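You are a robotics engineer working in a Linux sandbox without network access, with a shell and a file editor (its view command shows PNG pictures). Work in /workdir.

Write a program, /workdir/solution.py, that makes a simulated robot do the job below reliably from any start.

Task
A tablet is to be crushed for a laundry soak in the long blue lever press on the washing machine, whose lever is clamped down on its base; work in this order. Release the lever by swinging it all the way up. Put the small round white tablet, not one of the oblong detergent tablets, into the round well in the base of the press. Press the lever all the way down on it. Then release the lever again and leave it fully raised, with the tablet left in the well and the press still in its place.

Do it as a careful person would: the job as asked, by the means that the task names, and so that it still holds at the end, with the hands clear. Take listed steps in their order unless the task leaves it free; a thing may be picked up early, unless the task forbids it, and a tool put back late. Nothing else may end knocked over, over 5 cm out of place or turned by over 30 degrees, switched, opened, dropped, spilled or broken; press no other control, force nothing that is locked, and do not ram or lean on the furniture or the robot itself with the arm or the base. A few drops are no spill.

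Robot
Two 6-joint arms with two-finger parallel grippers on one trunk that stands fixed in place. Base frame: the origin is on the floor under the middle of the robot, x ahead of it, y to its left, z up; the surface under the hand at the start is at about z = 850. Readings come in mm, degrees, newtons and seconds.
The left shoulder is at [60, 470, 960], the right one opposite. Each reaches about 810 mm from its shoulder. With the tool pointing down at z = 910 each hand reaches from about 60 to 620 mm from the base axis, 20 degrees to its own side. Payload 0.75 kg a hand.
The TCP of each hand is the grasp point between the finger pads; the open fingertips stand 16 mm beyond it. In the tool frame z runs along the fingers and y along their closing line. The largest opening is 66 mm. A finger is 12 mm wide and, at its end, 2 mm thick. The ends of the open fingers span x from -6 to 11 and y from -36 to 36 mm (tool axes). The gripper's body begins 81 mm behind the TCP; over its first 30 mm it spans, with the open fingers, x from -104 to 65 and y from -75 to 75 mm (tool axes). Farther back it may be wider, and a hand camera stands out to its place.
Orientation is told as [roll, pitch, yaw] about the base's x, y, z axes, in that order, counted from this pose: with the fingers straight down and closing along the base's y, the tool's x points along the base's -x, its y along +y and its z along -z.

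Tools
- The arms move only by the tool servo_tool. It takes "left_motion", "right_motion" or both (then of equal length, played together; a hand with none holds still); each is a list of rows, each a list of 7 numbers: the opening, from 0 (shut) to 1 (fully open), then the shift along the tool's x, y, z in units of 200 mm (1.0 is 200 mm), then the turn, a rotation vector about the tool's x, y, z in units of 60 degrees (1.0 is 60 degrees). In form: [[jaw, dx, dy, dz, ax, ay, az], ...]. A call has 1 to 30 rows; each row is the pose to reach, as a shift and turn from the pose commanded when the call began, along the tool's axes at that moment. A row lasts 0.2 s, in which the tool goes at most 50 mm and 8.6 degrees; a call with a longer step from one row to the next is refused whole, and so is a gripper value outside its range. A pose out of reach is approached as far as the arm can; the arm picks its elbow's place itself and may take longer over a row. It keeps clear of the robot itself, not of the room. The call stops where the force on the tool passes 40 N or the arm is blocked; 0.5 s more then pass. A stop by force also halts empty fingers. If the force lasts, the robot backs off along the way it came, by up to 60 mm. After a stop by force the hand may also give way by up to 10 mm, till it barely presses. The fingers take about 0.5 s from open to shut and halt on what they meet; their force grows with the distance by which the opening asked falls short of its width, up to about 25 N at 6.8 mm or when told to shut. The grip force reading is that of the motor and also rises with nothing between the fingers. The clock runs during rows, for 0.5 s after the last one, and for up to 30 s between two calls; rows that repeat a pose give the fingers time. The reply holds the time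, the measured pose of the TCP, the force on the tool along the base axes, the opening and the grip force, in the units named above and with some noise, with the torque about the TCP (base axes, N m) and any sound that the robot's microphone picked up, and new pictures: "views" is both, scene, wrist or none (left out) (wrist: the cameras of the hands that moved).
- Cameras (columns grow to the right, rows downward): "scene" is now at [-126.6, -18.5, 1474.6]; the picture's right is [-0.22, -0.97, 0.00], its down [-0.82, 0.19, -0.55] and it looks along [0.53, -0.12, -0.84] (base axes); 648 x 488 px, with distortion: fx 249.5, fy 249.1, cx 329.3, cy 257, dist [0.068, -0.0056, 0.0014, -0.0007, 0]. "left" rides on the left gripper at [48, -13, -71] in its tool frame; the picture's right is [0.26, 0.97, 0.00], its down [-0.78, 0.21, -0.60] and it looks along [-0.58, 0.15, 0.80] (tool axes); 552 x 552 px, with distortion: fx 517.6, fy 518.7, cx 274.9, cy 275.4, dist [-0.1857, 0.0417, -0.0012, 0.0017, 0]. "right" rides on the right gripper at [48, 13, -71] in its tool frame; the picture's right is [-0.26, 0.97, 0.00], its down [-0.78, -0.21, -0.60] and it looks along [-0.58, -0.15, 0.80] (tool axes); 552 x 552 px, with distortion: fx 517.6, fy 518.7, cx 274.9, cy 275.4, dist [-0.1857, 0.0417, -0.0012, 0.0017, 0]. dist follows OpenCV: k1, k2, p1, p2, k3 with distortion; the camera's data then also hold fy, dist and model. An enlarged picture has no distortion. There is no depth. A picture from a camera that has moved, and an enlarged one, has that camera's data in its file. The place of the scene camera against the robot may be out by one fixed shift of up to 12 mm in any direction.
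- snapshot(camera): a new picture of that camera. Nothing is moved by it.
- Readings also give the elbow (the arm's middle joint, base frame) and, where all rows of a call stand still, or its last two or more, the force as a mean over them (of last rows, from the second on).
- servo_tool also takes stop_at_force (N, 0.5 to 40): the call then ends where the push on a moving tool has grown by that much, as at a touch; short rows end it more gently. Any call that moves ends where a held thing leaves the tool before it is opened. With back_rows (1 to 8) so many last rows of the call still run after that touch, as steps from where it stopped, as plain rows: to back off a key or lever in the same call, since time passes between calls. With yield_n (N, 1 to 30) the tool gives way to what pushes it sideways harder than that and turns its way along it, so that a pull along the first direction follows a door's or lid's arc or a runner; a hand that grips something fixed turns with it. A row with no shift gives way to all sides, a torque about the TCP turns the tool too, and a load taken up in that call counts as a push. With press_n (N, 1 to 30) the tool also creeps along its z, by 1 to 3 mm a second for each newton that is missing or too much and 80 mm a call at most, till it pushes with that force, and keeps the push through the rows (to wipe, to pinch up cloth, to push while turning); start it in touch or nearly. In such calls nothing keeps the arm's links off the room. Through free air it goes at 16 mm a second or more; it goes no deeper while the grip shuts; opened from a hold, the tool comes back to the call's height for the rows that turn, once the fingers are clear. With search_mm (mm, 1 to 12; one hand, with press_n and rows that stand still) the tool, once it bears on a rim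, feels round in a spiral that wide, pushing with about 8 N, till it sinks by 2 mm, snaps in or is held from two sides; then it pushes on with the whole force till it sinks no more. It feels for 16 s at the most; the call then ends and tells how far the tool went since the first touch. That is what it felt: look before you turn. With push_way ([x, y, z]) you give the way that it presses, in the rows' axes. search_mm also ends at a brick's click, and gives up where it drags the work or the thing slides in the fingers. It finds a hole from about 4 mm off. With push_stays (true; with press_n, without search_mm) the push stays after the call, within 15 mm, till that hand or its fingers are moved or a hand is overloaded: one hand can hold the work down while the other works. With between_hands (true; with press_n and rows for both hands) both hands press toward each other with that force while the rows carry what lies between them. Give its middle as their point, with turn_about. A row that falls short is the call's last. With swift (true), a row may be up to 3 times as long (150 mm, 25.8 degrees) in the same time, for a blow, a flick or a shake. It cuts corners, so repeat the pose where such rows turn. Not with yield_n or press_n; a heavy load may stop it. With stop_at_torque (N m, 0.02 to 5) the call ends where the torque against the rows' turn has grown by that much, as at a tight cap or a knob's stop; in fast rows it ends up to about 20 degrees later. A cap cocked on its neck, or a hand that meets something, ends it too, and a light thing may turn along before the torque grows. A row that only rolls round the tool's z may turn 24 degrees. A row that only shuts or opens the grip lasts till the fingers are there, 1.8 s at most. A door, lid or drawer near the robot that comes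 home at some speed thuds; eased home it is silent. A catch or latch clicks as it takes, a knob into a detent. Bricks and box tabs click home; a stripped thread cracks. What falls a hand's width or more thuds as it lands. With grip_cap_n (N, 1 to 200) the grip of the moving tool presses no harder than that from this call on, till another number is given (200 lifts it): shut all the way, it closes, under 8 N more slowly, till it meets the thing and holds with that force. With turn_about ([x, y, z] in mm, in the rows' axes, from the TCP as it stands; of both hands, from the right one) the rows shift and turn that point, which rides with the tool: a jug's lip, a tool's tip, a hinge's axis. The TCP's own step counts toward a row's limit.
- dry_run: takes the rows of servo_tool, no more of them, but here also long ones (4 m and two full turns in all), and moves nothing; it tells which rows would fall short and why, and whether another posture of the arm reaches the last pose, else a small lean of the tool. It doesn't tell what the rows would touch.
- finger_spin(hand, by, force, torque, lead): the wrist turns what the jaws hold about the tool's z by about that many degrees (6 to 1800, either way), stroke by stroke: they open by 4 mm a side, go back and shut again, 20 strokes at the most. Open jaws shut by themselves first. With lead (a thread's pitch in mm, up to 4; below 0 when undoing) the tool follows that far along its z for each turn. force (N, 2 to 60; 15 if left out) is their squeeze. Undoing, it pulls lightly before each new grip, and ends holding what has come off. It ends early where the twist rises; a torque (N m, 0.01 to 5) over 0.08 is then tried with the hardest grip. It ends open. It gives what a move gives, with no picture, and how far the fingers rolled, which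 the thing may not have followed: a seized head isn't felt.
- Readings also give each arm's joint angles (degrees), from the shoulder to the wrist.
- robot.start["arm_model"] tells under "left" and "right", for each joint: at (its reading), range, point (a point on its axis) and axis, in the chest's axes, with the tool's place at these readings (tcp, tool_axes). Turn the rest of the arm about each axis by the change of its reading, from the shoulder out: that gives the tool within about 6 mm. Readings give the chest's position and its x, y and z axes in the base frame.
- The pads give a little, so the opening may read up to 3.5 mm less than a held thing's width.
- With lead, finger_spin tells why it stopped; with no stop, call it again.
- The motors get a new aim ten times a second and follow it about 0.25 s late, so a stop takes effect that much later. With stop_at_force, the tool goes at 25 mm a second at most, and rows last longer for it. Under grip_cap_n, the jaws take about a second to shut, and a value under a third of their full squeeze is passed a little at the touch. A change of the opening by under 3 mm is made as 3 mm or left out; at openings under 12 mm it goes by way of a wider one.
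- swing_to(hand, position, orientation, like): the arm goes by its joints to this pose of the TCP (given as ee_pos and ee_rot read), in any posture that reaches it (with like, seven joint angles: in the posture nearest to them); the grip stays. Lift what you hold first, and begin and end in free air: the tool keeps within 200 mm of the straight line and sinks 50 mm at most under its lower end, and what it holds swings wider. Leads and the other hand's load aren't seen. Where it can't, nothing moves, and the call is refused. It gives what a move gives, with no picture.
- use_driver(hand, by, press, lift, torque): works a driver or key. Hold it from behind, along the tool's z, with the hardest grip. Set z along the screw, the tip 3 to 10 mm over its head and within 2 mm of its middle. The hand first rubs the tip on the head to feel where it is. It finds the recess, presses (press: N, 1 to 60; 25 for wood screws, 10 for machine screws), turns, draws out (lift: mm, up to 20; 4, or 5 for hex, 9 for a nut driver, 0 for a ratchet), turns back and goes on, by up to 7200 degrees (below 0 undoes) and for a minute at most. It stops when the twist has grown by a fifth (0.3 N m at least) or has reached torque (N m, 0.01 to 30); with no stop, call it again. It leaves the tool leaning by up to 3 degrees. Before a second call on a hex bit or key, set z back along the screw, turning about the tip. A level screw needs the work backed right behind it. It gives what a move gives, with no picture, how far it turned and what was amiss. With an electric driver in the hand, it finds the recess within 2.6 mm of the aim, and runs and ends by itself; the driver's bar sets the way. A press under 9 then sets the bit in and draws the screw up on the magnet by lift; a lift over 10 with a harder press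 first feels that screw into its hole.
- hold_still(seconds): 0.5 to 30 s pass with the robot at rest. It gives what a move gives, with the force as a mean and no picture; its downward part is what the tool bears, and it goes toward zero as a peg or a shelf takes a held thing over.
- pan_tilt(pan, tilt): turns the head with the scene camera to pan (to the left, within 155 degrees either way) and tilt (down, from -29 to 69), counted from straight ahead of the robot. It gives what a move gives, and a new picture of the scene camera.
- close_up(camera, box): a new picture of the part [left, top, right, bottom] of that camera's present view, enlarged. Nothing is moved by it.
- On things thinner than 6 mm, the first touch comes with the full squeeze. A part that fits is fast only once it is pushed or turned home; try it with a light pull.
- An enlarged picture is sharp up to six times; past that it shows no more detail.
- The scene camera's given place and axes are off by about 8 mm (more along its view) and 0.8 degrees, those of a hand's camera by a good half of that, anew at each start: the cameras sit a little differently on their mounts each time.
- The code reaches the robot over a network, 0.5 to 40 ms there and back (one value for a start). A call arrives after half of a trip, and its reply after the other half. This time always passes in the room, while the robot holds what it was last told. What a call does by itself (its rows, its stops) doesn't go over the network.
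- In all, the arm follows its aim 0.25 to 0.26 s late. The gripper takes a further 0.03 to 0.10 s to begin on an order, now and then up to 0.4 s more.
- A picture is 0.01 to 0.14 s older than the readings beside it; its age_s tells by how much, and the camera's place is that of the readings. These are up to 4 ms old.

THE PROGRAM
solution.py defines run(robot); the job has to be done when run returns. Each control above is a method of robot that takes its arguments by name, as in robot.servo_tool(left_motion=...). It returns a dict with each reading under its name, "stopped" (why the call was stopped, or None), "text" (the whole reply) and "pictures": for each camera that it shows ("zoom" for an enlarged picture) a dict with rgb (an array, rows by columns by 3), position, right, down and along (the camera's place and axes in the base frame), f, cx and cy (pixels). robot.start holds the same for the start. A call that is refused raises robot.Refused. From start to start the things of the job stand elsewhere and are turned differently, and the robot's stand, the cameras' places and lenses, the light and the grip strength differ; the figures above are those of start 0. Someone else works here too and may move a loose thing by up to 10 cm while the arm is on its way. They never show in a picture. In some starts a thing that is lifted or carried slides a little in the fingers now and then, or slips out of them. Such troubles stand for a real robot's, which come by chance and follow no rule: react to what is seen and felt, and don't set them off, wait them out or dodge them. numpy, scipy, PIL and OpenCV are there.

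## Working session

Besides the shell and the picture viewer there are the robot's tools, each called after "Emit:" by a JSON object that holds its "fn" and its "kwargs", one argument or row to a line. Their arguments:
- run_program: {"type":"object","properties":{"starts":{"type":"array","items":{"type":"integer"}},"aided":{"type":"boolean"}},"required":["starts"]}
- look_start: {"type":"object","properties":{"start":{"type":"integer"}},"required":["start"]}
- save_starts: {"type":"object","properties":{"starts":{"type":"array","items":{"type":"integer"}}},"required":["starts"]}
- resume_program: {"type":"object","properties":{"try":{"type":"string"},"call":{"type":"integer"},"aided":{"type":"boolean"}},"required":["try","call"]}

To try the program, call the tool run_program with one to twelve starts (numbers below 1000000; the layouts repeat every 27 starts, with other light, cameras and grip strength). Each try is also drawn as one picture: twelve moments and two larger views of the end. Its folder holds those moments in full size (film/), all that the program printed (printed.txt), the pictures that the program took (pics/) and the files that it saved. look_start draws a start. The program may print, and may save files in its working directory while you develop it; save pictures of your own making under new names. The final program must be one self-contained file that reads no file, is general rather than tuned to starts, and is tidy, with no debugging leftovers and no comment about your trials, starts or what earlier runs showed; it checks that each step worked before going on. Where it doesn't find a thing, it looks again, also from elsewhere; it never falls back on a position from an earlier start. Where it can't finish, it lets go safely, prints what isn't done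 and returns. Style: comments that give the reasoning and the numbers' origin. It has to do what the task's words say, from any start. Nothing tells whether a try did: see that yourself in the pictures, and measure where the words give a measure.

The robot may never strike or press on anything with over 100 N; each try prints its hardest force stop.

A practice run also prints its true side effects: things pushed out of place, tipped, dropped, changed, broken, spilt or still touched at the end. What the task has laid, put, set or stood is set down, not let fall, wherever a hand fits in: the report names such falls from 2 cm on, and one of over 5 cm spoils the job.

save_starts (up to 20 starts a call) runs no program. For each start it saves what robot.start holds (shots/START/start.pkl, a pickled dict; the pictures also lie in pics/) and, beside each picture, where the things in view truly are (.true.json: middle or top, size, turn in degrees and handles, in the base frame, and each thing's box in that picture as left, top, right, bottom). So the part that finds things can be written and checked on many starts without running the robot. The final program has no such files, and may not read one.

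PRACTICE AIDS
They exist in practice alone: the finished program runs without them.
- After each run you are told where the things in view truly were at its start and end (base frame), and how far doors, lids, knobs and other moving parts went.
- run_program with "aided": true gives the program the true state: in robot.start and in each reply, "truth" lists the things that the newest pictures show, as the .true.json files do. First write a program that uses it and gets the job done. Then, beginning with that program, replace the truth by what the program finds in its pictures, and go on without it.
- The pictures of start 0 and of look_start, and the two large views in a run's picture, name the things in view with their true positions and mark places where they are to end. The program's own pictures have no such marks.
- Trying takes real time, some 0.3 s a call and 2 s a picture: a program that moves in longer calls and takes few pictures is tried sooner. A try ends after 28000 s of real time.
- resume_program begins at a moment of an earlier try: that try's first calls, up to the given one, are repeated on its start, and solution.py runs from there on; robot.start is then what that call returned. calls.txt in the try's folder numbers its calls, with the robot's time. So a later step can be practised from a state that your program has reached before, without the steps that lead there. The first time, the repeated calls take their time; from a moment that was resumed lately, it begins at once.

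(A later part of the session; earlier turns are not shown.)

```bash
cd /workdir/dev; cat p3_press.py; cat dbg.py
```

```text
# ------------------------------------------------------------------ the press
# Its frame: origin on the machine's top under the middle of the base, x toward
# the hinge, z up. The sizes come from edge fits to pictures from all sides.

HINGE = np.array([80.0, 0.0, 36.0])
WELL, WELL_RADIUS = np.array([30.0, 0.0, 16.0]), 20.0       # middle of the well's floor
RIM_RADIUS, RIM_Z = 27.3, 19.0              # outer top edge of the steel ring
RAM = np.array([-50.0, 0.0, -12.0])         # middle of the steel ram, from the hinge of the lowered lever
LEVER_TRAVEL = 100.0                        # from clamped down to its upper stop
LEVER = 1                                   # its place in press_parts
CUBE = np.array([[x, y, z] for x in (-1, 1) for y in (-1, 1) for z in (-1, 1)])


def press_parts(angle):
    """Base, lever and the two cheeks as rounded boxes: middle, half sizes, rounding, axes."""
    flat, swung = np.eye(3), turn(y=angle)
    return [(np.array([0, 0, 5.0]), np.array([100, 37.5, 5.0]), 3.5, flat),
            (HINGE + swung @ [-90, 0, 1.0], np.array([100.3, 15, 5.2]), 3.5, swung),
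            (np.array([78, 22.4, 26.0]), np.array([17.5, 3.7, 18]), 2.0, flat),
            (np.array([78, -22.4, 26.0]), np.array([17.5, 3.7, 18]), 2.0, flat)]


def crosses(eye, points, part):
    """Whether the lines of sight through these points meet a box."""
    middle, half, _, axes = part
    start, ways = (eye - middle) @ axes, (points - eye) @ axes + 1e-9
    a, b = (-half - start) / ways, (half - start) / ways
    return np.minimum(a, b).max(axis=1) < np.maximum(a, b).min(axis=1)


def contour_marks(eye, parts):
    """Marks, 4 mm apart, on the box edges that bound each part as seen from `eye`: part, edge's axis, place."""
    marks = []
    for index, (middle, half, rounding, axes) in enumerate(parts):
        local, core = (eye - middle) @ axes, half - rounding
        for axis in range(3):
            i, j = (axis + 1) % 3, (axis + 2) % 3
            count = max(1, int(core[axis] / 2))
            for si, sj in ((-1, -1), (-1, 1), (1, -1), (1, 1)):
                if (si * local[i] > core[i]) != (sj * local[j] > core[j]):
                    place = np.zeros((count, 3))
                    place[:, i], place[:, j], place[:, axis] = si, sj, (2 * np.arange(count) + 1) / count - 1
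                    marks += [(index, axis, *p) for p in place]
    return np.array(marks)


def contour(eye, parts, marks):
    """The points where lines of sight graze the rounded edges at these marks, outward normals, edge directions."""
    index, axis = marks[:, :2].astype(int).T
    middle, half, rounding, axes = (np.array(column)[index] for column in zip(*parts))
    core = middle + np.einsum("nij,nj->ni", axes, marks[:, 2:] * (half - rounding[:, None]))
    along = axes[np.arange(len(axis)), :, axis]
    normals = unit(np.cross(along, core - eye))
    normals *= np.sign((normals * (core - middle)).sum(axis=1))[:, None]
    return core + rounding[:, None] * normals, normals, along


def balanced(rgb):
    """The picture with its colour cast taken out, by its light grey parts."""
    rgb = rgb.astype(float)
    high, low = rgb.max(axis=2), rgb.min(axis=2)
    grey = (high > 110) & (high < 250) & (high - low < 0.2 * high)
    if grey.sum() < 500:
        return rgb
    cast = np.median(rgb[grey], axis=0)
    return rgb * cast.mean() / cast


def blueness(rgb):
    rgb = balanced(rgb)
    return gaussian_filter(rgb[..., 2] - rgb[..., 0], 1)


def silhouette(camera, angle, shape):
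    """Mask of the press, for a camera given in the frame of the press."""
    mask = np.zeros(shape, np.uint8)
    for middle, half, _, axes in press_parts(angle):
        corners = camera.project(middle + (CUBE * half) @ axes.T)
        cv2.fillConvexPoly(mask, cv2.convexHull(np.clip(corners, -3000, 3000).astype(np.int32)), 1)
    return mask


def rough_press(camera, angles):
    """The x, y, heading and lever angle at which the silhouette best covers the strong blue of a picture, or None."""
    strong = (blueness(camera.picture["rgb"]) > 45).astype(np.float32)
    best, best_score = None, 0.5            # the steel parts cost it up to 0.3; other blue things score under 0.4
    for heading, angle in product(range(-40, 41, 8), angles):
        origin = camera.on_level(np.array(strong.shape[::-1]) * [0.5, 0.6], TOP_Z)[0]
        for _ in range(3):                  # drawn anew at each better place, for the perspective
            model = silhouette(camera.within(origin, turn(z=heading)), angle, strong.shape).astype(np.float32)
            halo = cv2.dilate(model, np.ones((21, 21), np.uint8))
            u, v, width, height = cv2.boundingRect(halo.astype(np.uint8))
            if width == 0:
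                break
            match = cv2.matchTemplate(strong, (2 * model - halo)[v:v + height, u:u + width], cv2.TM_CCORR)
            _, score, _, corner = cv2.minMaxLoc(match)
            origin = camera.on_level(camera.project(origin) + np.subtract(corner, (u, v)), TOP_Z)[0]
        else:
            score /= max(model.sum(), 3000)                 # a sliver at the picture's edge doesn't count
            if score > best_score:
                best, best_score = [*origin[:2], heading, angle], score
    return best


class PressEdges:
    """The edges of the press that a camera should see: its outline, and the far half of the well's rim."""

    def __init__(self, camera, angle, blue, hidden):
        self.blue, self.hidden = blue, hidden
        eye, parts = camera.position, press_parts(angle)
        ram = (HINGE + parts[LEVER][3] @ RAM, np.array([18, 18, 9.0]), 0, parts[LEVER][3])
        marks = contour_marks(eye, parts)
        points, outward, along = contour(eye, parts, marks)
        free = ~crosses(eye, points, ram) | (np.linalg.norm(points - eye, axis=1) < np.linalg.norm(ram[0] - eye) - 20)
        for index, part in enumerate(parts):
            free &= (marks[:, 0] == index) | ~crosses(eye, points + 1.5 * outward, part)
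        around = np.radians(np.arange(0, 360, 8))
        spokes = np.column_stack([np.cos(around), np.sin(around), 0 * around])
        rim = [WELL[0], 0, RIM_Z] + RIM_RADIUS * spokes
        far = ((rim - eye) * spokes).sum(axis=1) > 0
        for part in parts[1:] + [ram]:
            far &= ~crosses(eye, rim + 1.5 * spokes, part) & ~crosses(eye, rim - 1.5 * spokes, part)
        across = unit(np.cross(np.cross(UP, spokes), rim - eye))
        inward = -across * np.sign((across * spokes).sum(axis=1))[:, None]     # from blue to steel
        self.marks, self.rim = marks[free], rim[far]
        points, outward = np.vstack([points[free], rim[far]]), np.vstack([outward[free], inward[far]])
        self.pixels = camera.project(points)
        self.normals = unit(camera.project(points + 0.5 * outward) - self.pixels)
        self.expected = ((sample(hidden, self.pixels) == 0) & (sample(hidden, self.pixels + 5 * self.normals) == 0)
                         & ((points - eye) @ camera.axes[:, 2] > 20))
        # Pixels of outline that each mark stands for: few where an edge is seen end-on.
        along = np.vstack([along[free], np.cross(UP, spokes)[far]])
        self.lengths = np.linalg.norm(camera.project(points + 4 * along) - self.pixels, axis=1) * self.expected
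        # An edge fits within 2 px, or from close by within the 1.5 mm to which the model's roundings are good.
        self.tolerance = np.maximum(2.0, 1.5 * camera.focal[0] / np.linalg.norm(points - eye, axis=1))
        self.on_lever = np.r_[self.marks[:, 0] == LEVER, np.zeros(len(self.rim), bool)]
        self.found, self.edges = self.expected, self.pixels

    def seek(self, reach):
        """Find each edge by itself, within `reach` pixels."""
        def blue_to_other(inside, outside):
            return ((sample(self.blue, inside) > 22) & (sample(self.blue, outside) < 28)
                    & (sample(self.hidden, inside) == 0) & (sample(self.hidden, outside) == 0))

        found, self.edges = find_steps(-self.blue, self.pixels, self.normals, reach, 4, blue_to_other)
        self.found = found & self.expected

    def seek_whole(self, reach):
        """Shift the outline as a whole to where it best has blue inside and none outside."""
        shifts = np.array(list(product(range(-reach, reach + 1, 8), repeat=2)))
        pixels, normals = self.pixels[self.expected] + shifts[:, None], self.normals[self.expected]
        score = sum((sample(self.blue, pixels - gap * normals) > 40) & (sample(self.blue, pixels + gap * normals) < 28)
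                    for gap in (8, 16, 30)) @ self.lengths[self.expected]
        self.edges = self.pixels + shifts[np.argmax(score - 0.5 * np.linalg.norm(shifts, axis=1))]

    def misfit(self, camera, angle):
        """Pixels from each edge of the model to the one found; 0 where none was."""
        points = np.vstack([contour(camera.position, press_parts(angle), self.marks)[0], self.rim])
        return np.where(self.found, ((camera.project(points) - self.edges) * self.normals).sum(axis=1), 0)


class World:
    """A Kalman estimate of the press's place and of the errors of the robot's own readings.

    Every look at the press refines both, so a hand that has looked at it from
    close by knows its fingertips against the press to about a millimetre.
    """

    PRESS, SCENE = slice(0, 3), slice(3, 9)                 # x, y, heading; shift and turn of the scene camera
    # The side view is always taken in one posture. With joint offsets of its
    # own, which then stay the same, it tells truly how far the press has moved.
    OFFSETS = {"left": slice(9, 15), "right": slice(15, 21), "side view": slice(21, 27)}
    HOME = slice(27, 29)                    # where the press belongs; this too is known better with every look
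    # What the robot's data sheet allows the scene camera, and joint offsets
    # that give the hands its few millimetres and 2 to 6 degrees.
    SPREAD = np.array([30, 30, 10] + [10, 10, 10, 0.8, 0.8, 0.8] + [0.7, 0.7, 1.0, 2.5, 2.5, 3.0] * 3 + [1, 1])
    # What those offsets leave unexplained in a single look.
    LOOK_SPREAD = np.array([0.5, 0.5, 0.5, 0.25, 0.25, 0.25])

    def __init__(self, robot):
        self.robot = robot
        self.left, self.right = Arm(robot, "left"), Arm(robot, "right")
        self.left.other, self.right.other = self.right, self.left
        self.state = np.zeros(len(self.SPREAD))
        self.covariance = np.diag(self.SPREAD ** 2)
        right, side = self.OFFSETS["right"], self.OFFSETS["side view"]      # one arm, so mostly the same offsets
        self.covariance[right, side] = self.covariance[side, right] = 0.85 * self.covariance[right, right]
        self.looked_from, self.overview = {}, None
        self.left_astray = None             # how far from home the hands left the press; None while they move it
        self.angle, self.presses = 0.0, 0   # the lever's angle; how often it has been pressed on the tablet
        self.friction, self.pinning = 3000.0, 30.0          # N mm that the hinge takes; most newtons on the base

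    def frame(self, state=None):
        x, y, heading = (self.state if state is None else state)[self.PRESS]
        return np.array([x, y, TOP_Z]), turn(z=heading)

    def place(self, point):
        """A point of the press in the base frame."""
        origin, rot = self.frame()
        return origin + rot @ point

    def local(self, point):
        """A point of the base frame in that of the press."""
        origin, rot = self.frame()
        return (point - origin) @ rot

    @property
    def astray(self):
        return self.state[:2] - self.state[self.HOME]

    def set_home(self):
        """The press belongs where it is now: that part of the state becomes a copy of its place, errors and all."""
        copy = np.r_[:self.HOME.start, 0, 1]
        self.state, self.covariance = self.state[copy], self.covariance[np.ix_(copy, copy)]
        self.covariance[self.HOME, self.HOME] += 0.1 * np.eye(2)
        self.left_astray = np.zeros(2)

    def scene_camera(self, picture, state=None):
        return Camera(picture).nudged((self.state if state is None else state)[self.SCENE])

    def loosen(self, place, heading):
        """Allow for the press having moved since the last look."""
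        self.covariance[self.PRESS, self.PRESS] += np.diag([place ** 2, place ** 2, heading ** 2])

    def update(self, picture, arm=None, view=None, angle_spread=1.0):
        """Fit the press in a hand's picture, or with no arm in a scene picture. False if it doesn't fit."""
        blue = blueness(picture["rgb"])
        hidden = arm.finger_mask(blue.shape) if arm else np.zeros(blue.shape)
        hidden = np.maximum(hidden, cv2.morphologyEx(((picture["rgb"].max(axis=2) < 70) & (blue < 8)).astype(float),
                                                     cv2.MORPH_OPEN, np.ones((15, 15))))     # the other hand
        if arm:                             # the offsets change with the posture, so the newest look counts most
            own, moved = self.OFFSETS[view], np.abs(arm.q - self.looked_from.get(view, arm.q)).max()
            self.covariance[own, own] += np.diag(self.SPREAD[own] * min(moved / 100, 0.5)) ** 2
            self.looked_from[view] = arm.q
        # Fitted are the state, this look's own error and the lever's angle, all in units of their spread.
        size = len(self.state)
        prior = np.r_[self.state, np.zeros(6), np.clip(self.angle, 0, LEVER_TRAVEL)]
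        root = block_diag(np.linalg.cholesky(self.covariance), np.diag(self.LOOK_SPREAD * (1 if arm else 0.1)), angle_spread)

        def unpack(z):
            s = prior + root @ z
            if arm:
                camera = arm.camera(picture, s[own]).nudged(s[size:-1], about=arm.pose[0])
            else:
                camera = self.scene_camera(picture, s).nudged(s[size:-1])
            return camera.within(*self.frame(s)), s[-1]

        def refine(wide, angle_guess):
            z = np.r_[np.zeros(size + 6), angle_guess]
            for reach in wide + (40, 24, 12, 6, 4):
                edges = PressEdges(*unpack(z), blue, hidden)
                if reach in wide:
                    edges.seek_whole(reach)
                else:
                    edges.seek(reach)
                for _ in range(4):                          # Gauss-Newton with Cauchy weights
                    misfit = edges.misfit(*unpack(z))
                    jac = np.array([edges.misfit(*unpack(z + 1e-3 * e)) - misfit for e in np.eye(len(z))]).T / 1e-3
                    weight = np.minimum(edges.lengths / 6, 1) / ((reach / 5) ** 2 + misfit ** 2)
                    information = jac.T @ (jac * weight[:, None]) + np.eye(len(z))
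                    z = z - np.linalg.solve(information, jac.T @ (weight * misfit) + z)
            edges.seek(10)
            fitting = edges.lengths * (edges.found & (np.abs(edges.misfit(*unpack(z))) < edges.tolerance))
            # The share of the outline that fits, lever and rest alike; 250 px is the least that is trusted.
            share = min(fitting.sum() / max(edges.lengths.sum(), 250),
                        (fitting[edges.on_lever].sum() + 60) / (edges.lengths[edges.on_lever].sum() + 60))
            note(share - z @ z / 400, unpack(z), edges, fitting > 0, z)
            return share - z @ z / 400, z, information

        # Before its first look a hand can be 25 mm off, which takes the wide search.
        fits = []
        for start in (((), 0), ((144, 64), 0), ((64,), 1.5), ((64,), -1.5)):
            fits.append(refine(*start))
            if fits[-1][0] > 0.88:
                break
        quality, z, information = max(fits, key=lambda fit: fit[0])
        if quality < 0.5:
            return False
        result = prior + root @ z
        self.state, self.angle = result[:size], result[-1]
        self.covariance = (root @ np.linalg.solve(information, root.T))[:size, :size]
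        for hand in (self.left, self.right):
            hand.offset = self.state[self.OFFSETS[hand.side]]
        return True

    def look(self, arm, angle_spread=1.0, view=None):
        """Refine the estimate by a hand's picture; a second one is fitted more freely."""
        if not self.update(arm.snapshot(), arm, view or arm.side, angle_spread):
            self.loosen(8, 3)
            check(self.update(arm.snapshot(), arm, view or arm.side, 2 * angle_spread), "the press isn't where it was")

    def side_look(self):
        """Look with base and lever in one picture, from 330 mm to the side: that tells the lever's angle best."""
        hand = self.right
        rot = self.frame()[1] @ leaning(24, 75) @ turn(z=180)
        eye = self.place([25, 0, 80]) - 330 * rot @ hand.mount.axes[:, 2]
        hand.opening = FULL_OPEN
        check(hand.travel(hand.posture_for(eye - rot @ hand.mount.position, rot)), "the way to the side view is blocked")
        self.look(hand, angle_spread=5, view="side view")
        say(f'side view {self.angle:.1f} {self.astray} {self.state[2]:.1f}',tru(self))

    def zoom(self, points, margin):
        """An enlarged scene picture round these points of the room."""
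        height, width = self.overview["rgb"].shape[:2]
        pixels = self.scene_camera(self.overview).project(points)
        low, high = pixels.min(axis=0) - margin, pixels.max(axis=0) + margin
        box = np.clip(np.r_[low, high], 0, [width, height, width, height])
        return self.robot.close_up(camera="scene", box=[int(v) for v in box])["pictures"]["zoom"]

    def survey(self):
        """Find the press in the scene camera, with both hands out of the way; from other head poses if need be."""
        wide = [[x, y, TOP_Z + z] for x in (250, 680) for y in (-200, 200) for z in (0, 150)]
        angles, angle_spread = [self.angle], 3.0
        for pan, tilt in ((0, 45), (0, 45), (20, 35), (-20, 55)):
            self.overview = self.robot.pan_tilt(pan=pan, tilt=tilt)["pictures"]["scene"]
            found = rough_press(self.scene_camera(self.zoom(wide, 0)), angles)
            if found is not None:
                if np.linalg.norm(found[:2] - self.state[:2]) > 15 or abs(found[2] - self.state[2]) > 8:
                    self.state[self.PRESS] = found[:3]
                    self.loosen(20, 6)
                self.loosen(8, 3)
                self.angle = found[3]
                corners = [self.place(middle + axes @ (corner * half))
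                           for middle, half, _, axes in press_parts(self.angle) for corner in CUBE]
                if self.update(self.zoom(corners, 14), angle_spread=angle_spread):
                    return
            angles, angle_spread = np.arange(0, LEVER_TRAVEL + 1, 10), 8.0
        raise Trouble("the press isn't to be seen")

    def start_over(self):
        """Park both hands and find the press and its lever anew."""
        for _ in range(3):
            self.right.park()
            self.left.park()
            self.survey()
            with suppress(Slip):
                self.side_look()
                if self.left_astray is not None and np.linalg.norm(self.astray - self.left_astray) > 20:
                    self.set_home()         # someone else has moved it, so that is its place now
                self.left_astray = self.astray
                return
        raise Trouble("the press isn't to be seen from the side")

    def persist(self, step, *arguments):
        """Do a step of the job. After a slip, look at everything anew and go on from how things then stand."""
        for _ in range(6):
            try:
                return step(*arguments)
            except Slip as slip:
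                complaint = str(slip)
                print(f"{complaint}; looking again")
                self.start_over()
        raise Trouble(complaint)


import pickle
from PIL import Image
np.set_printoptions(precision=1,suppress=True,linewidth=200)
CNT=[0];NOTES=[];KEPT=[0]
def note(*a):NOTES.append(a)
_upd=World.update
def _update(self,picture,arm=None,view=None,angle_spread=1.0):
    CNT[0]+=1;NOTES.clear()
    rec=dict(picture=picture,side=arm and arm.side,q=arm and arm.q,width=arm and arm.width,mount=arm and (arm.mount.position,arm.mount.axes),view=view,spread=angle_spread,state=self.state.copy(),cov=self.covariance.copy(),angle=self.angle)
    ok=_upd(self,picture,arm,view,angle_spread)
    q,(cam,ang),edges,fit,z=max(NOTES,key=lambda n:n[0])
    im=cam.picture['rgb'].copy()
    pts=np.vstack([contour(cam.position,press_parts(ang),edges.marks)[0],edges.rim])
    for (u,v),f,e in zip(cam.project(pts),fit,edges.expected):
        if abs(u)<3000 and abs(v)<3000: cv2.circle(im,(round(u),round(v)),2,(0,255,0) if f else (255,0,0) if e else (255,255,0),-1)
    tag=view[0] if view else 'S'
    Image.fromarray(im).save(f'fit_{CNT[0]:02d}_{tag}.jpg',quality=85)
    if q<.65:
        pickle.dump(rec,open(f'look_{CNT[0]:02d}.pkl','wb'))
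        say(f'  {CNT[0]}{tag}{"" if ok else " BAD"} q{q:.2f} z{z@z:.0f} a{ang:.1f} {self.state[:3]}')
    return ok
World.update=_update
def tru(W):
    if 'truth' not in W.robot.start:return ''
    T=W.robot.snapshot(camera='scene')['truth']
    return ' '.join(f"L{t['now']}" if 'now' in t else f"P{t['centre'][0]:.0f},{t['centre'][1]:.0f}/{t['yaw']+90:.0f}{'/T'+str(t['tilt']) if t['tilt'] else ''}" for t in T if t['name'] in('pill crusher','crusher lever') and 'centre' in t)
class Counted:
    def __init__(s,r,n=0): s.__dict__.update(r=r,n=n,start=r.start,Refused=r.Refused)
    def __getattr__(s,k):
        if k.startswith('__'):raise AttributeError(k)
        f=getattr(s.r,k)
        def g(**a):
            out=f(**a);s.n+=1;return out
        return g
def _plain(o):
    d={k:v for k,v in o.__dict__.items() if k not in('robot','left','right','reply','mount','other')}
    if 'mount' in o.__dict__:d['mount']=dict(o.mount.__dict__)
    return d
def mark(W):
    if not isinstance(W.robot,Counted):return
    n=W.robot.n
    pickle.dump(dict(W=_plain(W),arms={a.side:_plain(a) for a in(W.left,W.right)}),open(f'state_{n}.pkl','wb'))
    say(f'[{n}]',end=' ')
def load_state(robot,run,n):
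    d=pickle.load(open(f'/workdir/runs/{run}/state_{n}.pkl','rb'));robot=Counted(robot,n)
    W=World.__new__(World);W.__dict__.update(d['W']);W.robot=robot
    for s in d['arms']:
        a=Arm.__new__(Arm);a.__dict__.update(d['arms'][s]);a.robot=robot;a.reply=robot.start
        m=Camera.__new__(Camera);m.__dict__.update(a.mount);a.mount=m;setattr(W,s,a)
    W.left.other,W.right.other=W.right,W.left
    return W
def keep(camera,*a):
    KEPT[0]+=1;pickle.dump((camera.picture,camera.position,camera.axes,a),open(f'tab_{KEPT[0]:02d}.pkl','wb'));Image.fromarray(camera.picture['rgb']).save(f'tab_{KEPT[0]:02d}.jpg',quality=90)
def trutab(W):
    if 'truth' not in W.robot.start:return ''
    for c in('right','scene'):
        for t in W.robot.snapshot(camera=c)['truth']:
            if t['name']=='tablet':return f"T{t['centre']}/{t['tilt']}"
    return 'T?'
_print=print
def say(*a,**k):
    with open('log.txt','a') as f:_print(*a,file=f,**k)
def print(*a,**k):say(*a,**k);_print(*a,**k)
def heard(a):return ' '.join(l for l in a.reply['text'].split('\n') if 'heard' in l)
```

```bash
cd /workdir/dev; cat p5_tablet.py; cat /workdir/lg.sh; cat h55.py
```

```text
# ------------------------------------------------------------------ the tablet

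TABLET_RADIUS, TABLET_HALF = 9.0, 3.0
OUTLINE_RADIUS = 8.9                        # its rim has 16 facets
SOAP_TOP = 26.0                             # the highest thing near the press that the tablet can lie on
GRIP = HEEL + [1.7, 0, 1.0]                 # under the held tablet's middle: level with the heel, 2 mm ahead
GRIP_FORCE = 10                             # newtons; a tablet splits at about 30
# Ways to take it: tilt, and heading from the line of the arm. In that line the wrist roll is at its stop, so a
# held tablet stays on one side of it. The first two suit the well; the others, a tablet beside the soap or the base.
APPROACHES = ((30, -18), (30, 20), (30, -40), (15, -40), (35, 45), (15, 45))
PICK_OPEN = 30.0                            # 6 mm to spare on either side of the tablet
IN_WELL = 16.0                              # it has 11 mm of play there, and against the wall it is seen up to 4 mm farther out
SPOKES = np.array([turn(z=around)[:, 0] for around in range(0, 360, 15)])      # directions in which its outline is tested
GRID = 0.5                                  # mm to a pixel of a view from above


def seek_tablet(camera, near, span, heights):
    """The best likeness of the tablet within `span` of a place, lying on one of these heights: score and middle.

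    The score is the share of its outline that has an edge, for a white inside: 0.7 or more
    on the soap, 0.45 to 0.7 on the white top or in the well, and up to 0.35 for other things.
    """
    rgb = cv2.GaussianBlur(balanced(camera.picture["rgb"]).astype(np.float32), (0, 0), 0.8)
    steps = np.arange(-span - 14, span + 14.1, GRID)
    best = 0.0, near
    for height in heights:
        grid = np.stack(np.broadcast_arrays(near[0] + steps[:, None], near[1] + steps, TOP_Z + height + TABLET_HALF), -1)
        pixels = camera.project(grid.reshape(-1, 3)).reshape(*grid.shape[:2], 2).astype(np.float32)
        view = cv2.remap(rgb, pixels, None, cv2.INTER_LINEAR, borderMode=cv2.BORDER_REPLICATE)
        shade = 220 * np.log(view + 20)     # like grey levels in full light, and with as much contrast in shadow
        slope_x, slope_y = (gaussian_filter(shade, (0.8, 0.8, 0), order=order) for order in ((1, 0, 0), (0, 1, 0)))
        sight = grid[len(steps) // 2, len(steps) // 2] - camera.position
        side = 0.6 * TABLET_HALF * sight[:2] / sight[2]     # seen aslant, its bevelled side lengthens it
        score = np.zeros(grid.shape[:2])
        for spoke in SPOKES[:, :2]:
            x, y = spoke
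            across = np.linalg.norm(slope_x * x + slope_y * y, axis=2)
            along = np.linalg.norm(slope_y * x - slope_x * y, axis=2)
            edge = np.clip((across - 1.5 * along) / (across + 4), 0, 1)
            offset = (OUTLINE_RADIUS * spoke + side * np.tanh(4 * side @ spoke)) / GRID
            score += shift(edge, -offset, order=1) / len(SPOKES)
        inside = cv2.blur(view, (21, 21))
        score *= (inside.min(axis=2) > 0.75 * inside.max(axis=2)) & (inside.min(axis=2) > 40)
        peak = np.unravel_index(score.argmax(), score.shape)
        if score[peak] > best[0]:
            best = score[peak], grid[peak]
    return best


def ground(world, camera, points):
    """The height of what a picture from above shows at these points.

    The machine's top is white, the base is blue, and anything else that is coloured is taken for the soap.
    """
    rgb = balanced(camera.picture["rgb"])
    coloured = (np.ptp(rgb, axis=2) > 0.2 * rgb.max(axis=2)) & (rgb.max(axis=2) > 40)
    heights = sample(coloured * np.where(rgb[..., 2] > rgb[..., 0], BASE_TOP, SOAP_TOP), camera.project(points), 0)
    off_well = np.linalg.norm((world.local(points) - WELL)[:, :2], axis=1)
    return np.select([off_well < WELL_RADIUS, off_well < RIM_RADIUS], [WELL[2], RIM_Z], heights)


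class TabletWork:
    """Taking the tablet from where it lies to the well."""

    def __init__(self, world):
        self.world, self.hand = world, world.right
        self.approach, self.misses = APPROACHES[0], 0

    def pose(self, point, up=0.0, approach=None):
        """The hand's pose with the tablet's underside, held or to be held, so far over a point."""
        tilt, heading = approach or self.approach
        x, y, _ = point - self.hand.shoulder
        rot = leaning(tilt, np.degrees(np.arctan2(y, x)) + heading)
        return point + up * UP - rot @ GRIP, rot

    def underside(self):
        position, rot = self.hand.pose
        return position + rot @ GRIP

    def hover(self, point, back):
        """Bring the open hand to look at a point from so far back along its fingers."""
        hand, (position, rot) = self.hand, self.pose(point)
        hand.opening = FULL_OPEN
        check(hand.travel(hand.posture_for(position - (back + 50) * rot[:, 2], rot)), "the way to the tablet is blocked")
        check(hand.go(position - back * rot[:, 2], rot), "the way to the tablet is blocked")

    def withdraw(self):
        position, rot = self.hand.pose
        with suppress(Slip):
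            self.hand.go(position - 30 * rot[:, 2], step=8)
            self.hand.go(position - 110 * rot[:, 2])

    def views(self):
        """Cameras and the squares to search with them: from the head, then from the hand all round the soap."""
        world, hand = self.world, self.hand
        hand.park()
        for y in (-130, 130):
            near = world.place([0, y, SOAP_TOP / 2])
            yield world.scene_camera(world.zoom([near], 54)), near, 130
        for x, y in ((-10, -50), (-50, -150), (50, -150), (-10, -230), (-40, 60)):
            near = world.place([x, y, SOAP_TOP / 2])
            with suppress(Slip):
                self.hover(near, 120)
                yield hand.camera(hand.snapshot()), near, 70

    def find(self):
        best = 0, None
        for camera, near, span in self.views():
            found = seek_tablet(camera, near, span, [SOAP_TOP / 2])
            say('seek',round(found[0],2),self.world.local(found[1]));keep(camera,near,span,[13])
            best = max(best, found, key=lambda f: f[0])
            if best[0] > 0.6:
                break
        check(best[0] > 0.37, "the tablet isn't to be seen")
        return best[1] - TABLET_HALF * UP

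    def sight(self, near):
        """Where the tablet's underside is by a picture from close by, and that picture's camera."""
        self.hover(near, 70)
        camera = self.hand.camera(self.hand.snapshot())
        score, middle = seek_tablet(camera, near, 50, (0, SOAP_TOP / 2, SOAP_TOP))
        check(score > 0.4, "the tablet isn't where it was seen")
        height = np.percentile(ground(self.world, camera, middle + 13 * SPOKES), 60)        # of what it lies on
        say('sight',round(score,2),self.world.local(middle),height,trutab(self.world));keep(camera,near,50,(0,13,26))
        return camera.on_level(camera.project(middle), TOP_Z + height + TABLET_HALF)[0] - TABLET_HALF * UP, camera

    def choose_approach(self, place, camera):
        """The way in which the fingers would sink least into what stands round the tablet; after a miss, the next best."""
        fingers = np.array([[2.7 + x * (5 + back / 5), side * (PICK_OPEN / 2 + y * (2 + back / 4)), 16 - back]
                            for x, y, side, back in product((-1, 0, 1), (0, 1), (-1, 1), range(0, 32, 4))])
        costs = []
        for approach in APPROACHES:
            position, rot = self.pose(place, 4, approach)
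            points = position + fingers @ rot.T
            sunk = np.maximum(TOP_Z + ground(self.world, camera, points) - points[:, 2], 0).sum()
            with suppress(Slip):
                self.hand.posture_for(*self.pose(place, 22, approach))
                costs.append((sunk, len(costs), approach))
        say('approach',[(round(c[0]),c[2]) for c in sorted(costs)])
        check(costs, "the tablet is out of reach")
        self.approach = sorted(costs)[self.misses % len(costs)][2]

    def touch_down(self, point):
        """Lower the hand till it trails its way by 2.5 mm, then take the load off."""
        hand = self.hand
        hand.settle(*self.pose(point, 8), within=0.8)
        for depth in (4, 9, 14, 19):
            check(hand.go(*self.pose(point, -depth), step=4), "the hand met something")
            say('down',depth,self.underside()-point,hand.force)
            if self.underside()[2] > point[2] - depth + 2.5:
                break
        hand.send([hand.q + SAG + hand.strain(hand.q, 3 * UP)] * 2)      # within the joints' friction

    @property
    def holding(self):
        return self.hand.opening == 0 and 13 < self.hand.width < 20

    def pick(self, place, camera):
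        hand = self.hand
        self.choose_approach(place, camera)
        if self.approach != APPROACHES[0]:
            place, _ = self.sight(place)
        hand.opening = PICK_OPEN
        check(hand.go(*self.pose(place, 22)), "the way to the tablet is blocked")
        # A last look, in the hand's shadow and so with a lower score, for the last millimetres.
        score, middle = seek_tablet(hand.camera(hand.snapshot()), place, 10, [place[2] - TOP_Z])
        say('close',round(score,2),middle-place)
        check(score > 0.3, "the tablet isn't where it was seen")
        place = middle - TABLET_HALF * UP
        self.misses += 1
        check(hand.go(*self.pose(place, 8), step=6), "the way to the tablet is blocked")
        self.touch_down(place)
        hand.jaws(0, rows=3, grip_cap_n=GRIP_FORCE)
        say('grip',hand.width,hand.reply['right_gripper_force'],self.underside()-place)
        check(self.holding, "the tablet isn't between the fingers")
        self.misses = 0

    def carry(self, point):
        """Take the tablet over a point, just clear of the soap so that it can't fall far."""
        undisturbed = self.hand.go(*self.pose(point * [1, 1, 0], TOP_Z + SOAP_TOP + 8), step=12)
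        say('carry',self.hand.width,trutab(self.world))
        check(self.holding, "the tablet has slipped from the fingers")
        check(undisturbed, "the way to the well is blocked")

    def set_down(self, point):
        hand = self.hand
        self.touch_down(point)
        hand.jaws(23, rows=3)
        hand.go(*self.pose(self.underside(), 18), step=6)
        hand.jaws(FULL_OPEN, rows=2)

    def take_to_well(self):
        """If that fails with the tablet still in the hand, it is laid back where it was."""
        world = self.world
        origin, approach = self.underside(), self.approach
        try:
            self.carry(origin)
            self.approach = APPROACHES[0 if approach[1] < 0 else 1]
            self.carry(world.place(WELL))
            world.look(self.hand)
            self.set_down(world.place(WELL))
        finally:
            if self.holding:
                self.approach = approach
                self.carry(origin)
                self.set_down(origin)

    def off_well(self, point):
        return np.linalg.norm((self.world.local(point) - WELL)[:2])

    def seen_in_well(self):
        """Whether the hand's camera shows the tablet, or lumps of it, in the well. Its powder lies flat and has no edge."""
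        world, hand = self.world, self.hand
        world.look(hand)
        camera = hand.camera(hand.reply["pictures"]["right"])
        score, middle = seek_tablet(camera, world.place(WELL), IN_WELL, [WELL[2]])
        say('seat',round(score,2),world.local(middle),trutab(world),tru(world));keep(camera,world.place(WELL),13,[16])
        return score > 0.42 and self.off_well(middle) < IN_WELL

    def uncrushed(self):
        self.approach = APPROACHES[0]
        try:
            self.hover(self.world.place(WELL), 30)
            return self.seen_in_well()
        finally:
            self.withdraw()

    def load(self):
        """Put the tablet into the well, unless it has fallen in."""
        self.approach = APPROACHES[0]
        near = self.find()
        try:
            place, camera = self.sight(near)
            if self.off_well(place) > IN_WELL:
                self.pick(place, camera)
                self.take_to_well()
            check(self.seen_in_well(), "the tablet isn't seen in the well")
        finally:
            self.hand.jaws(max(self.hand.opening, 25), rows=2)
            self.withdraw()
#!/bin/bash
# compact log: drops the small pressing steps
for d in "$@"; do echo "## $d"; sed 's/  *$//' /workdir/runs/$d/log.txt | awk '{l[NR]=$0} END{for(i=1;i<=NR;i++){ if(l[i]~/^>([0-9]|1[0-9])\./ && l[i+1]~/^>([0-9]|1[0-9])\./) continue; print l[i]}}' | cut -c1-150; done

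def tabs(robot):
    for c in ('right','left','scene'):
        o=robot.snapshot(camera=c)
        s=[(t['centre'],t['tilt']) for t in o['truth'] if t['name']=='tablet']
        if s:return s[0],[(t['centre'][:2],t['yaw']+90) if 'yaw' in t else t['now'] for t in o['truth'] if t['name'] in('pill crusher','crusher lever') and 'centre' in t]
    return None,None
def watch(robot,tag,secs):
    for s in secs:
        t=robot.hold_still(seconds=s)['time'];r=tabs(robot)
        if r[0] and r[0][0][2]<0:print(tag,t,'GONE',r[1]);return True
    print(tag,t,r)
def mv(robot,side,d,n,jaw):
    R=from_rpy(robot.hold_still(seconds=.5)[side+'_ee_rot'])
    return robot.servo_tool(**{side+'_motion':[[jaw,*(np.array(d)*k/n@R/200),0,0,0] for k in range(1,n+1)]})
```

```bash
cd /workdir; cat runs/147_start44/log.txt | cut -c1-170 | head -150; cat runs/147_start44/printed.txt
```

```text
side view 0.1 [403.2 -38.5] 0.8 L0.0 P400,-50/0
[14] pin [-60.5  23.3   6.9]
>6.4 felt 6.00 f3000 H[ 0.3  0.3 -0.1] F19,29 L-6.7 P400,-50/0 
>12.7 felt 14.02 f3076 H[-0.  -0.2 -0. ] F19,30 L-13.7 P400,-50/0 
>19.0 felt 20.53 f2832 H[-0.2 -0.2  0.1] F19,29 L-20.1 P400,-50/0 
>25.4 felt 26.46 f2552 H[-0.3 -0.3 -0. ] F19,30 L-26.2 P400,-50/0 
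>31.7 felt 32.31 f2345 H[-0.3  0.1  0. ] F15,27 L-32.2 P400,-50/0 
>38.0 felt 38.05 f2226 H[ 0.1 -0.1 -0. ] F17,27 L-38.1 P400,-50/0 
>45.0 felt 44.64 f2218 H[ 0.1 -0.1 -0.1] F18,29 L-45.1 P400,-50/0 
>52.0 felt 51.61 f2290 H[ 0.1  0.  -0. ] F21,28 L-52.2 P400,-50/0 
pin [-64.9 -18.6   6.1]
>58.0 felt 57.98 f2364 H[ 0.1 -0.1 -0. ] F16,33 L-58.8 P399,-49/0 
>64.3 felt 64.33 f2359 H[ 0.1  0.4 -0. ] F17,29 L-65.4 P400,-49/0 
>70.7 felt 70.70 f2353 H[ 0.1  0.  -0. ] F19,29 L-72.0 P400,-49/0 
>77.0 felt 77.15 f2345 H[ 0.1 -0.1 -0. ] F17,30 L-78.8 P400,-49/0 
>83.6 felt 83.66 f2316 H[ 0.1  0.5 -0.1] F16,29 L-85.2 P400,-49/0 
>90.1 felt 90.30 f2308 H[-0.1  0.1  0. ] F18,29 L-91.9 P400,-49/0 
>96.5 felt 96.55 f2266 H[ 0.1 -0.1  0. ] F14,29 L-98.5 P400,-49/0 
>103.0 felt 98.73 f2264 H[ 7.8  4.1 -0.2] F18,29 L-100.0 P410,-44/0 
side view 100.6 [10.2  4.1] 0.8 L-100.0 P410,-45/0
drag [-10.2  -4.1] [-13.1  -2.5  -0.1] L-100.0 P397,-48/0
[99] seek 0.74 [   3.1 -125.5   16. ]
sight 0.71 [ -12.5 -129.8   29. ] 26.0 T[390.0, -170.0, 879.0]/0
approach [(0, (30, -18)), (0, (30, 20)), (0, (30, -40)), (0, (15, -40)), (0, (35, 45)), (0, (15, 45))]
close 0.79 [-0.5  1.5  3. ]
down 4 [ 1.  -1.1 -1.1] [-0.2  2.1  9.1]
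grip 16.9 8.5 [ 0.9 -1.6 -1.1]
carry 16.9 T[392.0, -172.0, 893.0]/0
carry 16.9 T[430.0, -44.0, 885.0]/1
down 4 [0.2 0.2 0.4] [2.3 1.4 9.5]
seat 0.62 [30.4  1.5 19. ] T[427.0, -47.0, 869.0]/0 L-100.0 P397,-48/0
[137] pin [51.1 27.6 12.7]
drag [ 9.4 -1.1] [ 8.2 -1.9 -0. ] L-100.0 P406,-53/-2
>92.0 felt 91.67 f2264 H[-1.6 -0.5 -0.1] F18,31 L-92.7 P404,-52/-3 
>85.3 felt 84.59 f2204 H[ 0.  -0.2 -0.1] F21,32 L-85.7 P404,-52/-3 
>78.7 felt 78.14 f2064 H[ 0.   0.1 -0.1] F11,31 L-79.0 P404,-52/-3 
>72.0 felt 71.52 f1966 H[-0.3 -0.1  0.2] F9,31 L-72.3 P404,-52/-3 
>64.8 felt 64.49 f1875 H[-0.2  0.1 -0.1] F14,29 L-65.1 P404,-52/-3 
>58.1 felt 58.07 f1814 H[ 0. -0.  0.] F22,32 L-58.7 P404,-52/-3 
>51.4 felt 51.60 f1806 H[ 0.   0.1 -0.1] F18,30 L-52.0 P403,-52/-3 
>44.7 felt 44.82 f1843 H[-0.1 -0.  -0. ] F13,30 L-45.0 P403,-52/-3 
>38.0 felt 38.67 f1864 H[ 0.1  0.1 -0.2] F17,29 L-38.7 P403,-52/-3 
>32.8 felt 32.75 f1990 H[ 0.1  0.3 -0.3] F13,28 L-32.7 P403,-52/-3 
>26.9 felt 27.60 f1984 H[ 0. -0.  0.] F12,29 L-27.3 P403,-52/-3 
>21.0 felt 21.15 f2118 H[-0.1 -0.  -0. ] F12,30 L-20.6 P403,-52/-3 
>22.2 felt 20.74 f2146 H[ 0.2  0.2 -0.3] F9,29 L-20.1 P403,-52/-3 
>21.2 felt 20.67 f2146 H[ 0.   0.1 -0.1] F9,29 L-20.1 P403,-52/-3 
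>20.2 felt 20.29 f2146 H[-0.1 -0.   0. ] F12,28 L-19.6 P403,-52/-3 
>19.2 felt 19.23 f2146 H[-0. -0.  0.] F12,30 L-18.6 P403,-52/-3 
>18.2 felt 18.48 f2146 H[0. 0. 0.] F12,29 L-17.8 P403,-52/-3 
>17.2 felt 17.48 f2146 H[0. 0. 0.] F9,29 L-16.7 P403,-52/-3 
>16.2 felt 16.25 f2146 H[0. 0. 0.] F10,29 L-15.4 P403,-52/-3 
>15.2 felt 15.19 f2146 H[-0.   0.1  0. ] F11,29 L-14.4 P403,-52/-3 
>14.2 felt 14.47 f2146 H[0. 0. 0.] F12,30 L-13.5 P403,-52/-3 
free 0.21 2146 T[433.0, -52.0, 869.0]/0
>13.8 felt 13.90 f2146 H[-0.1 -0.  -0. ] F10,30 L-13.0 P403,-52/-3 
>13.4 felt 13.45 f2146 H[0. 0. 0.] F10,29 L-12.6 P403,-52/-3 
>13.0 felt 13.10 f2146 H[ 0. -0.  0.] F12,30 L-12.2 P403,-52/-3 
>12.6 felt 13.05 f2146 H[0. 0. 0.] F11,30 L-12.1 P403,-52/-3 
>12.2 felt 12.56 f2146 H[0. 0. 0.] F11,29 L-11.6 P403,-52/-3 
>11.8 felt 12.13 f2146 H[0. 0. 0.] F13,29 L-11.2 P403,-52/-3 
>11.4 felt 12.09 f2146 H[-0. -0.  0.] F11,30 L-11.1 P403,-52/-3 
>11.0 felt 11.71 f2146 H[0. 0. 0.] F13,30 L-10.7 P403,-52/-3 
>10.6 felt 11.46 f2146 H[0. 0. 0.] F12,30 L-10.4 P403,-52/-3 
>10.2 felt 11.36 f2146 H[-0.1  0.  -0.3] F13,29 L-10.3 P403,-52/-3 
>9.8 felt 11.31 f2146 H[ 0.   0.  -0.1] F16,31 L-10.2 P403,-52/-3 
>9.4 felt 11.24 f2146 H[0. 0. 0.] F17,30 L-10.2 P403,-52/-3 
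  extra 1.62 11.24 L-10.2 P403,-52/-3 T[432.0, -52.0, 869.0]/2
  off L-10.4 P403,-51/-3 T[432.0, -52.0, 869.0]/1
pin [50.2 28.4 12.7]
>11.2 felt 11.53 f2146 H[ 0.2  0.1 -0.4] F12,28 L-10.3 P404,-54/-4 
>10.8 felt 11.35 f2146 H[0.1 0.1 0. ] F13,28 L-10.1 P404,-54/-4 
>10.4 felt 11.31 f2146 H[0. 0. 0.] F14,29 L-10.1 P404,-54/-4 
>10.0 felt 11.14 f2146 H[ 0.   0.1 -0.1] F15,28 L-9.9 P404,-54/-4 
>9.6 felt 11.05 f2146 H[ 0.1  0.1 -0. ] F17,29 L-9.8 P404,-54/-4 
>9.2 felt 11.00 f2146 H[-0.  0. -0.] F16,29 L-9.7 P404,-54/-4 
>8.8 felt 10.79 f2146 H[-0.   0.1  0. ] F17,29 L-9.5 P404,-54/-4 
>8.4 felt 10.69 f2146 H[0. 0. 0.] F17,28 L-9.4 P404,-54/-4 
>8.3 felt 10.62 f2146 H[-0. -0. -0.] F16,30 L-9.3 P404,-53/-4 heard: crash
  extra 2.13 10.62 L-9.3 P404,-53/-4 T[-10700.0, 58750.0, -59997.0]/4
  off L-9.8 P404,-53/-4 T[-10700.0, 58750.0, -59997.0]/4
pin [49.5 27.4 12.4]
>10.4 felt 10.99 f2146 H[ 0.2  0.6 -0.4] F14,30 L-9.7 P405,-55/-4 
>10.0 felt 10.94 f2146 H[ 0.1  0.1 -0.1] F16,30 L-9.7 P405,-55/-4 
>9.6 felt 10.59 f2146 H[0.3 0.  0.1] F17,31 L-9.3 P405,-55/-5 
>9.2 felt 10.42 f2146 H[0. 0. 0.] F17,31 L-9.2 P405,-54/-5 
>8.8 felt 10.41 f2146 H[0.1 0.1 0. ] F18,30 L-9.1 P405,-54/-5 
>8.4 felt 10.30 f2146 H[-0.  0. -0.] F18,30 L-9.0 P405,-54/-5 
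>8.0 felt 10.29 f2146 H[0.1 0.  0. ] F18,31 L-8.9 P405,-54/-5 
>7.6 felt 10.25 f2146 H[ 0.1  0.1 -0.1] F20,31 L-8.9 P405,-54/-5 
>7.4 felt 10.14 f2146 H[-0.   0.   0.1] F21,31 L-8.8 P405,-54/-5 
>7.3 felt 10.06 f2146 H[ 0.2  0.2 -0.1] F20,32 L-8.8 P405,-54/-5 
  extra 2.52 10.06 L-8.8 P405,-54/-5 T[-10700.0, 58750.0, -59997.0]/4
  off L-9.5 P405,-54/-5 T[-10700.0, 58750.0, -59997.0]/4
pin [50.7 28.3 10.7]
>10.3 felt 10.84 f2146 H[ 0.3  0.3 -0.4] F16,27 L-9.4 P407,-55/-6 
>9.9 felt 10.52 f2146 H[-0.   0.1 -0.1] F13,27 L-9.1 P407,-55/-6 
>9.5 felt 10.41 f2146 H[0.1 0.1 0. ] F15,26 L-9.0 P407,-55/-6 
>9.1 felt 10.27 f2146 H[ 0. -0.  0.] F16,27 L-9.0 P407,-55/-6 
>8.7 felt 10.20 f2146 H[ 0.1  0.4 -0.1] F16,27 L-8.9 P407,-55/-6 
>8.3 felt 10.24 f2146 H[-0.   0.1 -0. ] F18,28 L-8.9 P407,-55/-6 
>7.9 felt 10.17 f2146 H[-0.   0.   0.1] F19,27 L-8.8 P407,-55/-6 
>7.5 felt 10.17 f2146 H[ 0.1  0.1 -0.1] F19,28 L-8.7 P407,-55/-6 
>7.1 felt 10.07 f2146 H[-0.   0.1  0. ] F22,28 L-8.6 P407,-55/-6 
>6.9 felt 10.04 f2146 H[0.1 0.  0. ] F22,30 L-8.6 P407,-54/-6 
  extra 2.97 10.04 L-8.6 P407,-54/-6 T[-10700.0, 58750.0, -59997.0]/4
  off L-9.2 P406,-54/-6 T[-10700.0, 58750.0, -59997.0]/4
pin [49.5 28.7  9.4]
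>9.5 felt 10.56 f2146 H[ 0.1  0.4 -0.3] F12,30 L-9.2 P407,-54/-6 
>9.1 felt 10.35 f2146 H[ 0.2  0.1 -0. ] F16,28 L-9.0 P407,-54/-6 
>8.7 felt 10.29 f2146 H[-0.  -0.  -0.1] F15,29 L-8.9 P407,-54/-6 
>8.3 felt 10.13 f2146 H[ 0.   0.1 -0.1] F15,29 L-8.8 P407,-54/-6 
>7.9 felt 10.06 f2146 H[0. 0. 0.] F17,29 L-8.7 P407,-54/-6 
>7.5 felt 10.02 f2146 H[ 0.1 -0.   0. ] F18,30 L-8.6 P407,-54/-6 
>7.1 felt 9.97 f2146 H[-0.   0.2 -0.1] F19,29 L-8.6 P407,-54/-6 
>6.7 felt 9.92 f2146 H[-0.  -0.   0.1] F19,30 L-8.5 P407,-54/-6 
>6.3 felt 9.92 f2146 H[ 0.1  0.2 -0.1] F21,29 L-8.5 P407,-54/-6 
  extra 3.4 9.92 L-8.5 P407,-54/-6 T[-10700.0, 58750.0, -59997.0]/4
  off L-9.0 P406,-52/-6 T[-10700.0, 58750.0, -59997.0]/4
pin [49.2 28.2  9.8]
>9.6 felt 10.26 f2146 H[ 0.3  0.  -0.2] F13,32 L-8.9 P407,-53/-6 
>9.2 felt 10.20 f2146 H[-0. -0.  0.] F14,32 L-8.9 P407,-53/-6 
>8.8 felt 10.10 f2146 H[ 0.1  0.1 -0.1] F15,32 L-8.7 P407,-53/-6 
>8.4 felt 10.00 f2146 H[0.1 0.1 0. ] F19,32 L-8.6 P407,-53/-6 
>8.1 felt 9.94 f2146 H[0. 0. 0.] F17,32 L-8.6 P407,-53/-6 
  extra 1.64 9.94 L-8.5 P407,-53/-6 T[-10700.0, 58750.0, -59997.0]/4
side view 9.0 [-0.9 -0.5] -3.2 L-8.9 P406,-53/-6
DOWN 9.0 L-8.9 P406,-52/-6
[459] pin [-58.8  20.6  14.1]
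>15.3 felt 15.01 f2146 H[ 0.1  0.  -0.2] F22,28 L-14.6 P407,-55/-5 
>21.0 felt 21.21 f2204 H[-0.1 -0.  -0. ] F16,27 L-20.4 P407,-55/-5 
>26.7 felt 26.83 f2162 H[ 0.  -0.1 -0. ] F14,29 L-26.1 P407,-55/-5 
>32.3 felt 32.12 f2130 H[ 0.1 -0.   0. ] F16,30 L-31.5 P407,-55/-5 
>38.0 felt 37.82 f2168 H[ 0.   0.  -0.1] F19,29 L-37.3 P407,-55/-5 
>42.5 felt 42.15 f2201 H[ 0.4 -0.  -0.3] F17,28 L-41.9 P407,-55/-5 
>47.3 felt 46.99 f2276 H[ 0.1 -0.1 -0. ] F16,29 L-46.8 P407,-55/-5 
>52.0 felt 51.35 f2330 H[ 0.   0.3 -0.2] F18,27 L-51.4 P407,-55/-5 
pin [-63.5 -18.9  11.6]
>57.8 felt 57.85 f2453 H[ 0.2  0.1 -0.1] F19,29 L-57.9 P408,-57/-4 
>64.2 felt 64.27 f2437 H[ 0.1 -0.  -0.1] F20,30 L-64.5 P408,-57/-4 
>70.6 felt 70.57 f2419 H[-0.  0. -0.] F18,31 L-71.1 P408,-57/-4 
>77.0 felt 76.76 f2422 H[ 0.1 -0.1 -0. ] F19,32 L-77.6 P408,-57/-4 
>83.3 felt 83.61 f2467 H[ 0.4  0.3 -0.2] F18,29 L-84.4 P408,-57/-4 
>89.9 felt 90.19 f2413 H[0.1 0.1 0. ] F15,28 L-91.3 P408,-57/-4 
>96.4 felt 96.80 f2354 H[-0. -0.  0.] F14,30 L-98.2 P408,-57/-4 
>103.0 felt 98.66 f2286 H[7.6 4.3 0.1] F19,29 L-100.0 P416,-52/-3 
side view 100.5 [11.7 -2. ] -0.8 L-100.0 P416,-53/-3
drag [-11.7   2. ] [-11.9   2.2  -0.3] L-100.0 P404,-52/-4
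[550] seat 0.39 [28.   0.4 19. ] T[-10700.0, 58750.0, -59997.0]/4 L-100.0 P404,-52/-4
Stopped, as the tablet hasn't crumbled, and more force would splinter it. Not done: press the lever all the way down on it.
Stopped, as the tablet hasn't crumbled, and more force would splinter it. Not done: press the lever all the way down on it.
```

```bash
cd /workdir; grep -l "\-59997" runs/*/log.txt; ls runs | awk -F_ '$1>=120' | tr '\n' ' '
```

```text
runs/102_start34/log.txt
runs/115_start24/log.txt
runs/121_start39/log.txt
runs/147_start44/log.txt
120_start24 121_start35 121_start36 121_start37 121_start38 121_start39 121_start40 122_start39 123_start35 124_start39 125_start35 126_start39 127_start39 128_start35 129_start38 130_start41 130_start42 130_start43 130_start44 130_start62 130_start65 130_start66 130_start67 131_start42 132_start39 133_start67 134_start39 135_start43 136_start39 137_start24 137_start38 137_start39 137_start40 137_start45 137_start46 138_start47 138_start48 138_start49 138_start50 138_start51 138_start52 138_start53 138_start54 139_start53 140_start53 141_start53 142_start53 143_start53 144_start53 145_start53 146_start53 147_start41 147_start44 147_start48 147_start51 147_start52 147_start53 148_start48 149_start48 150_start48 151_start48 
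```

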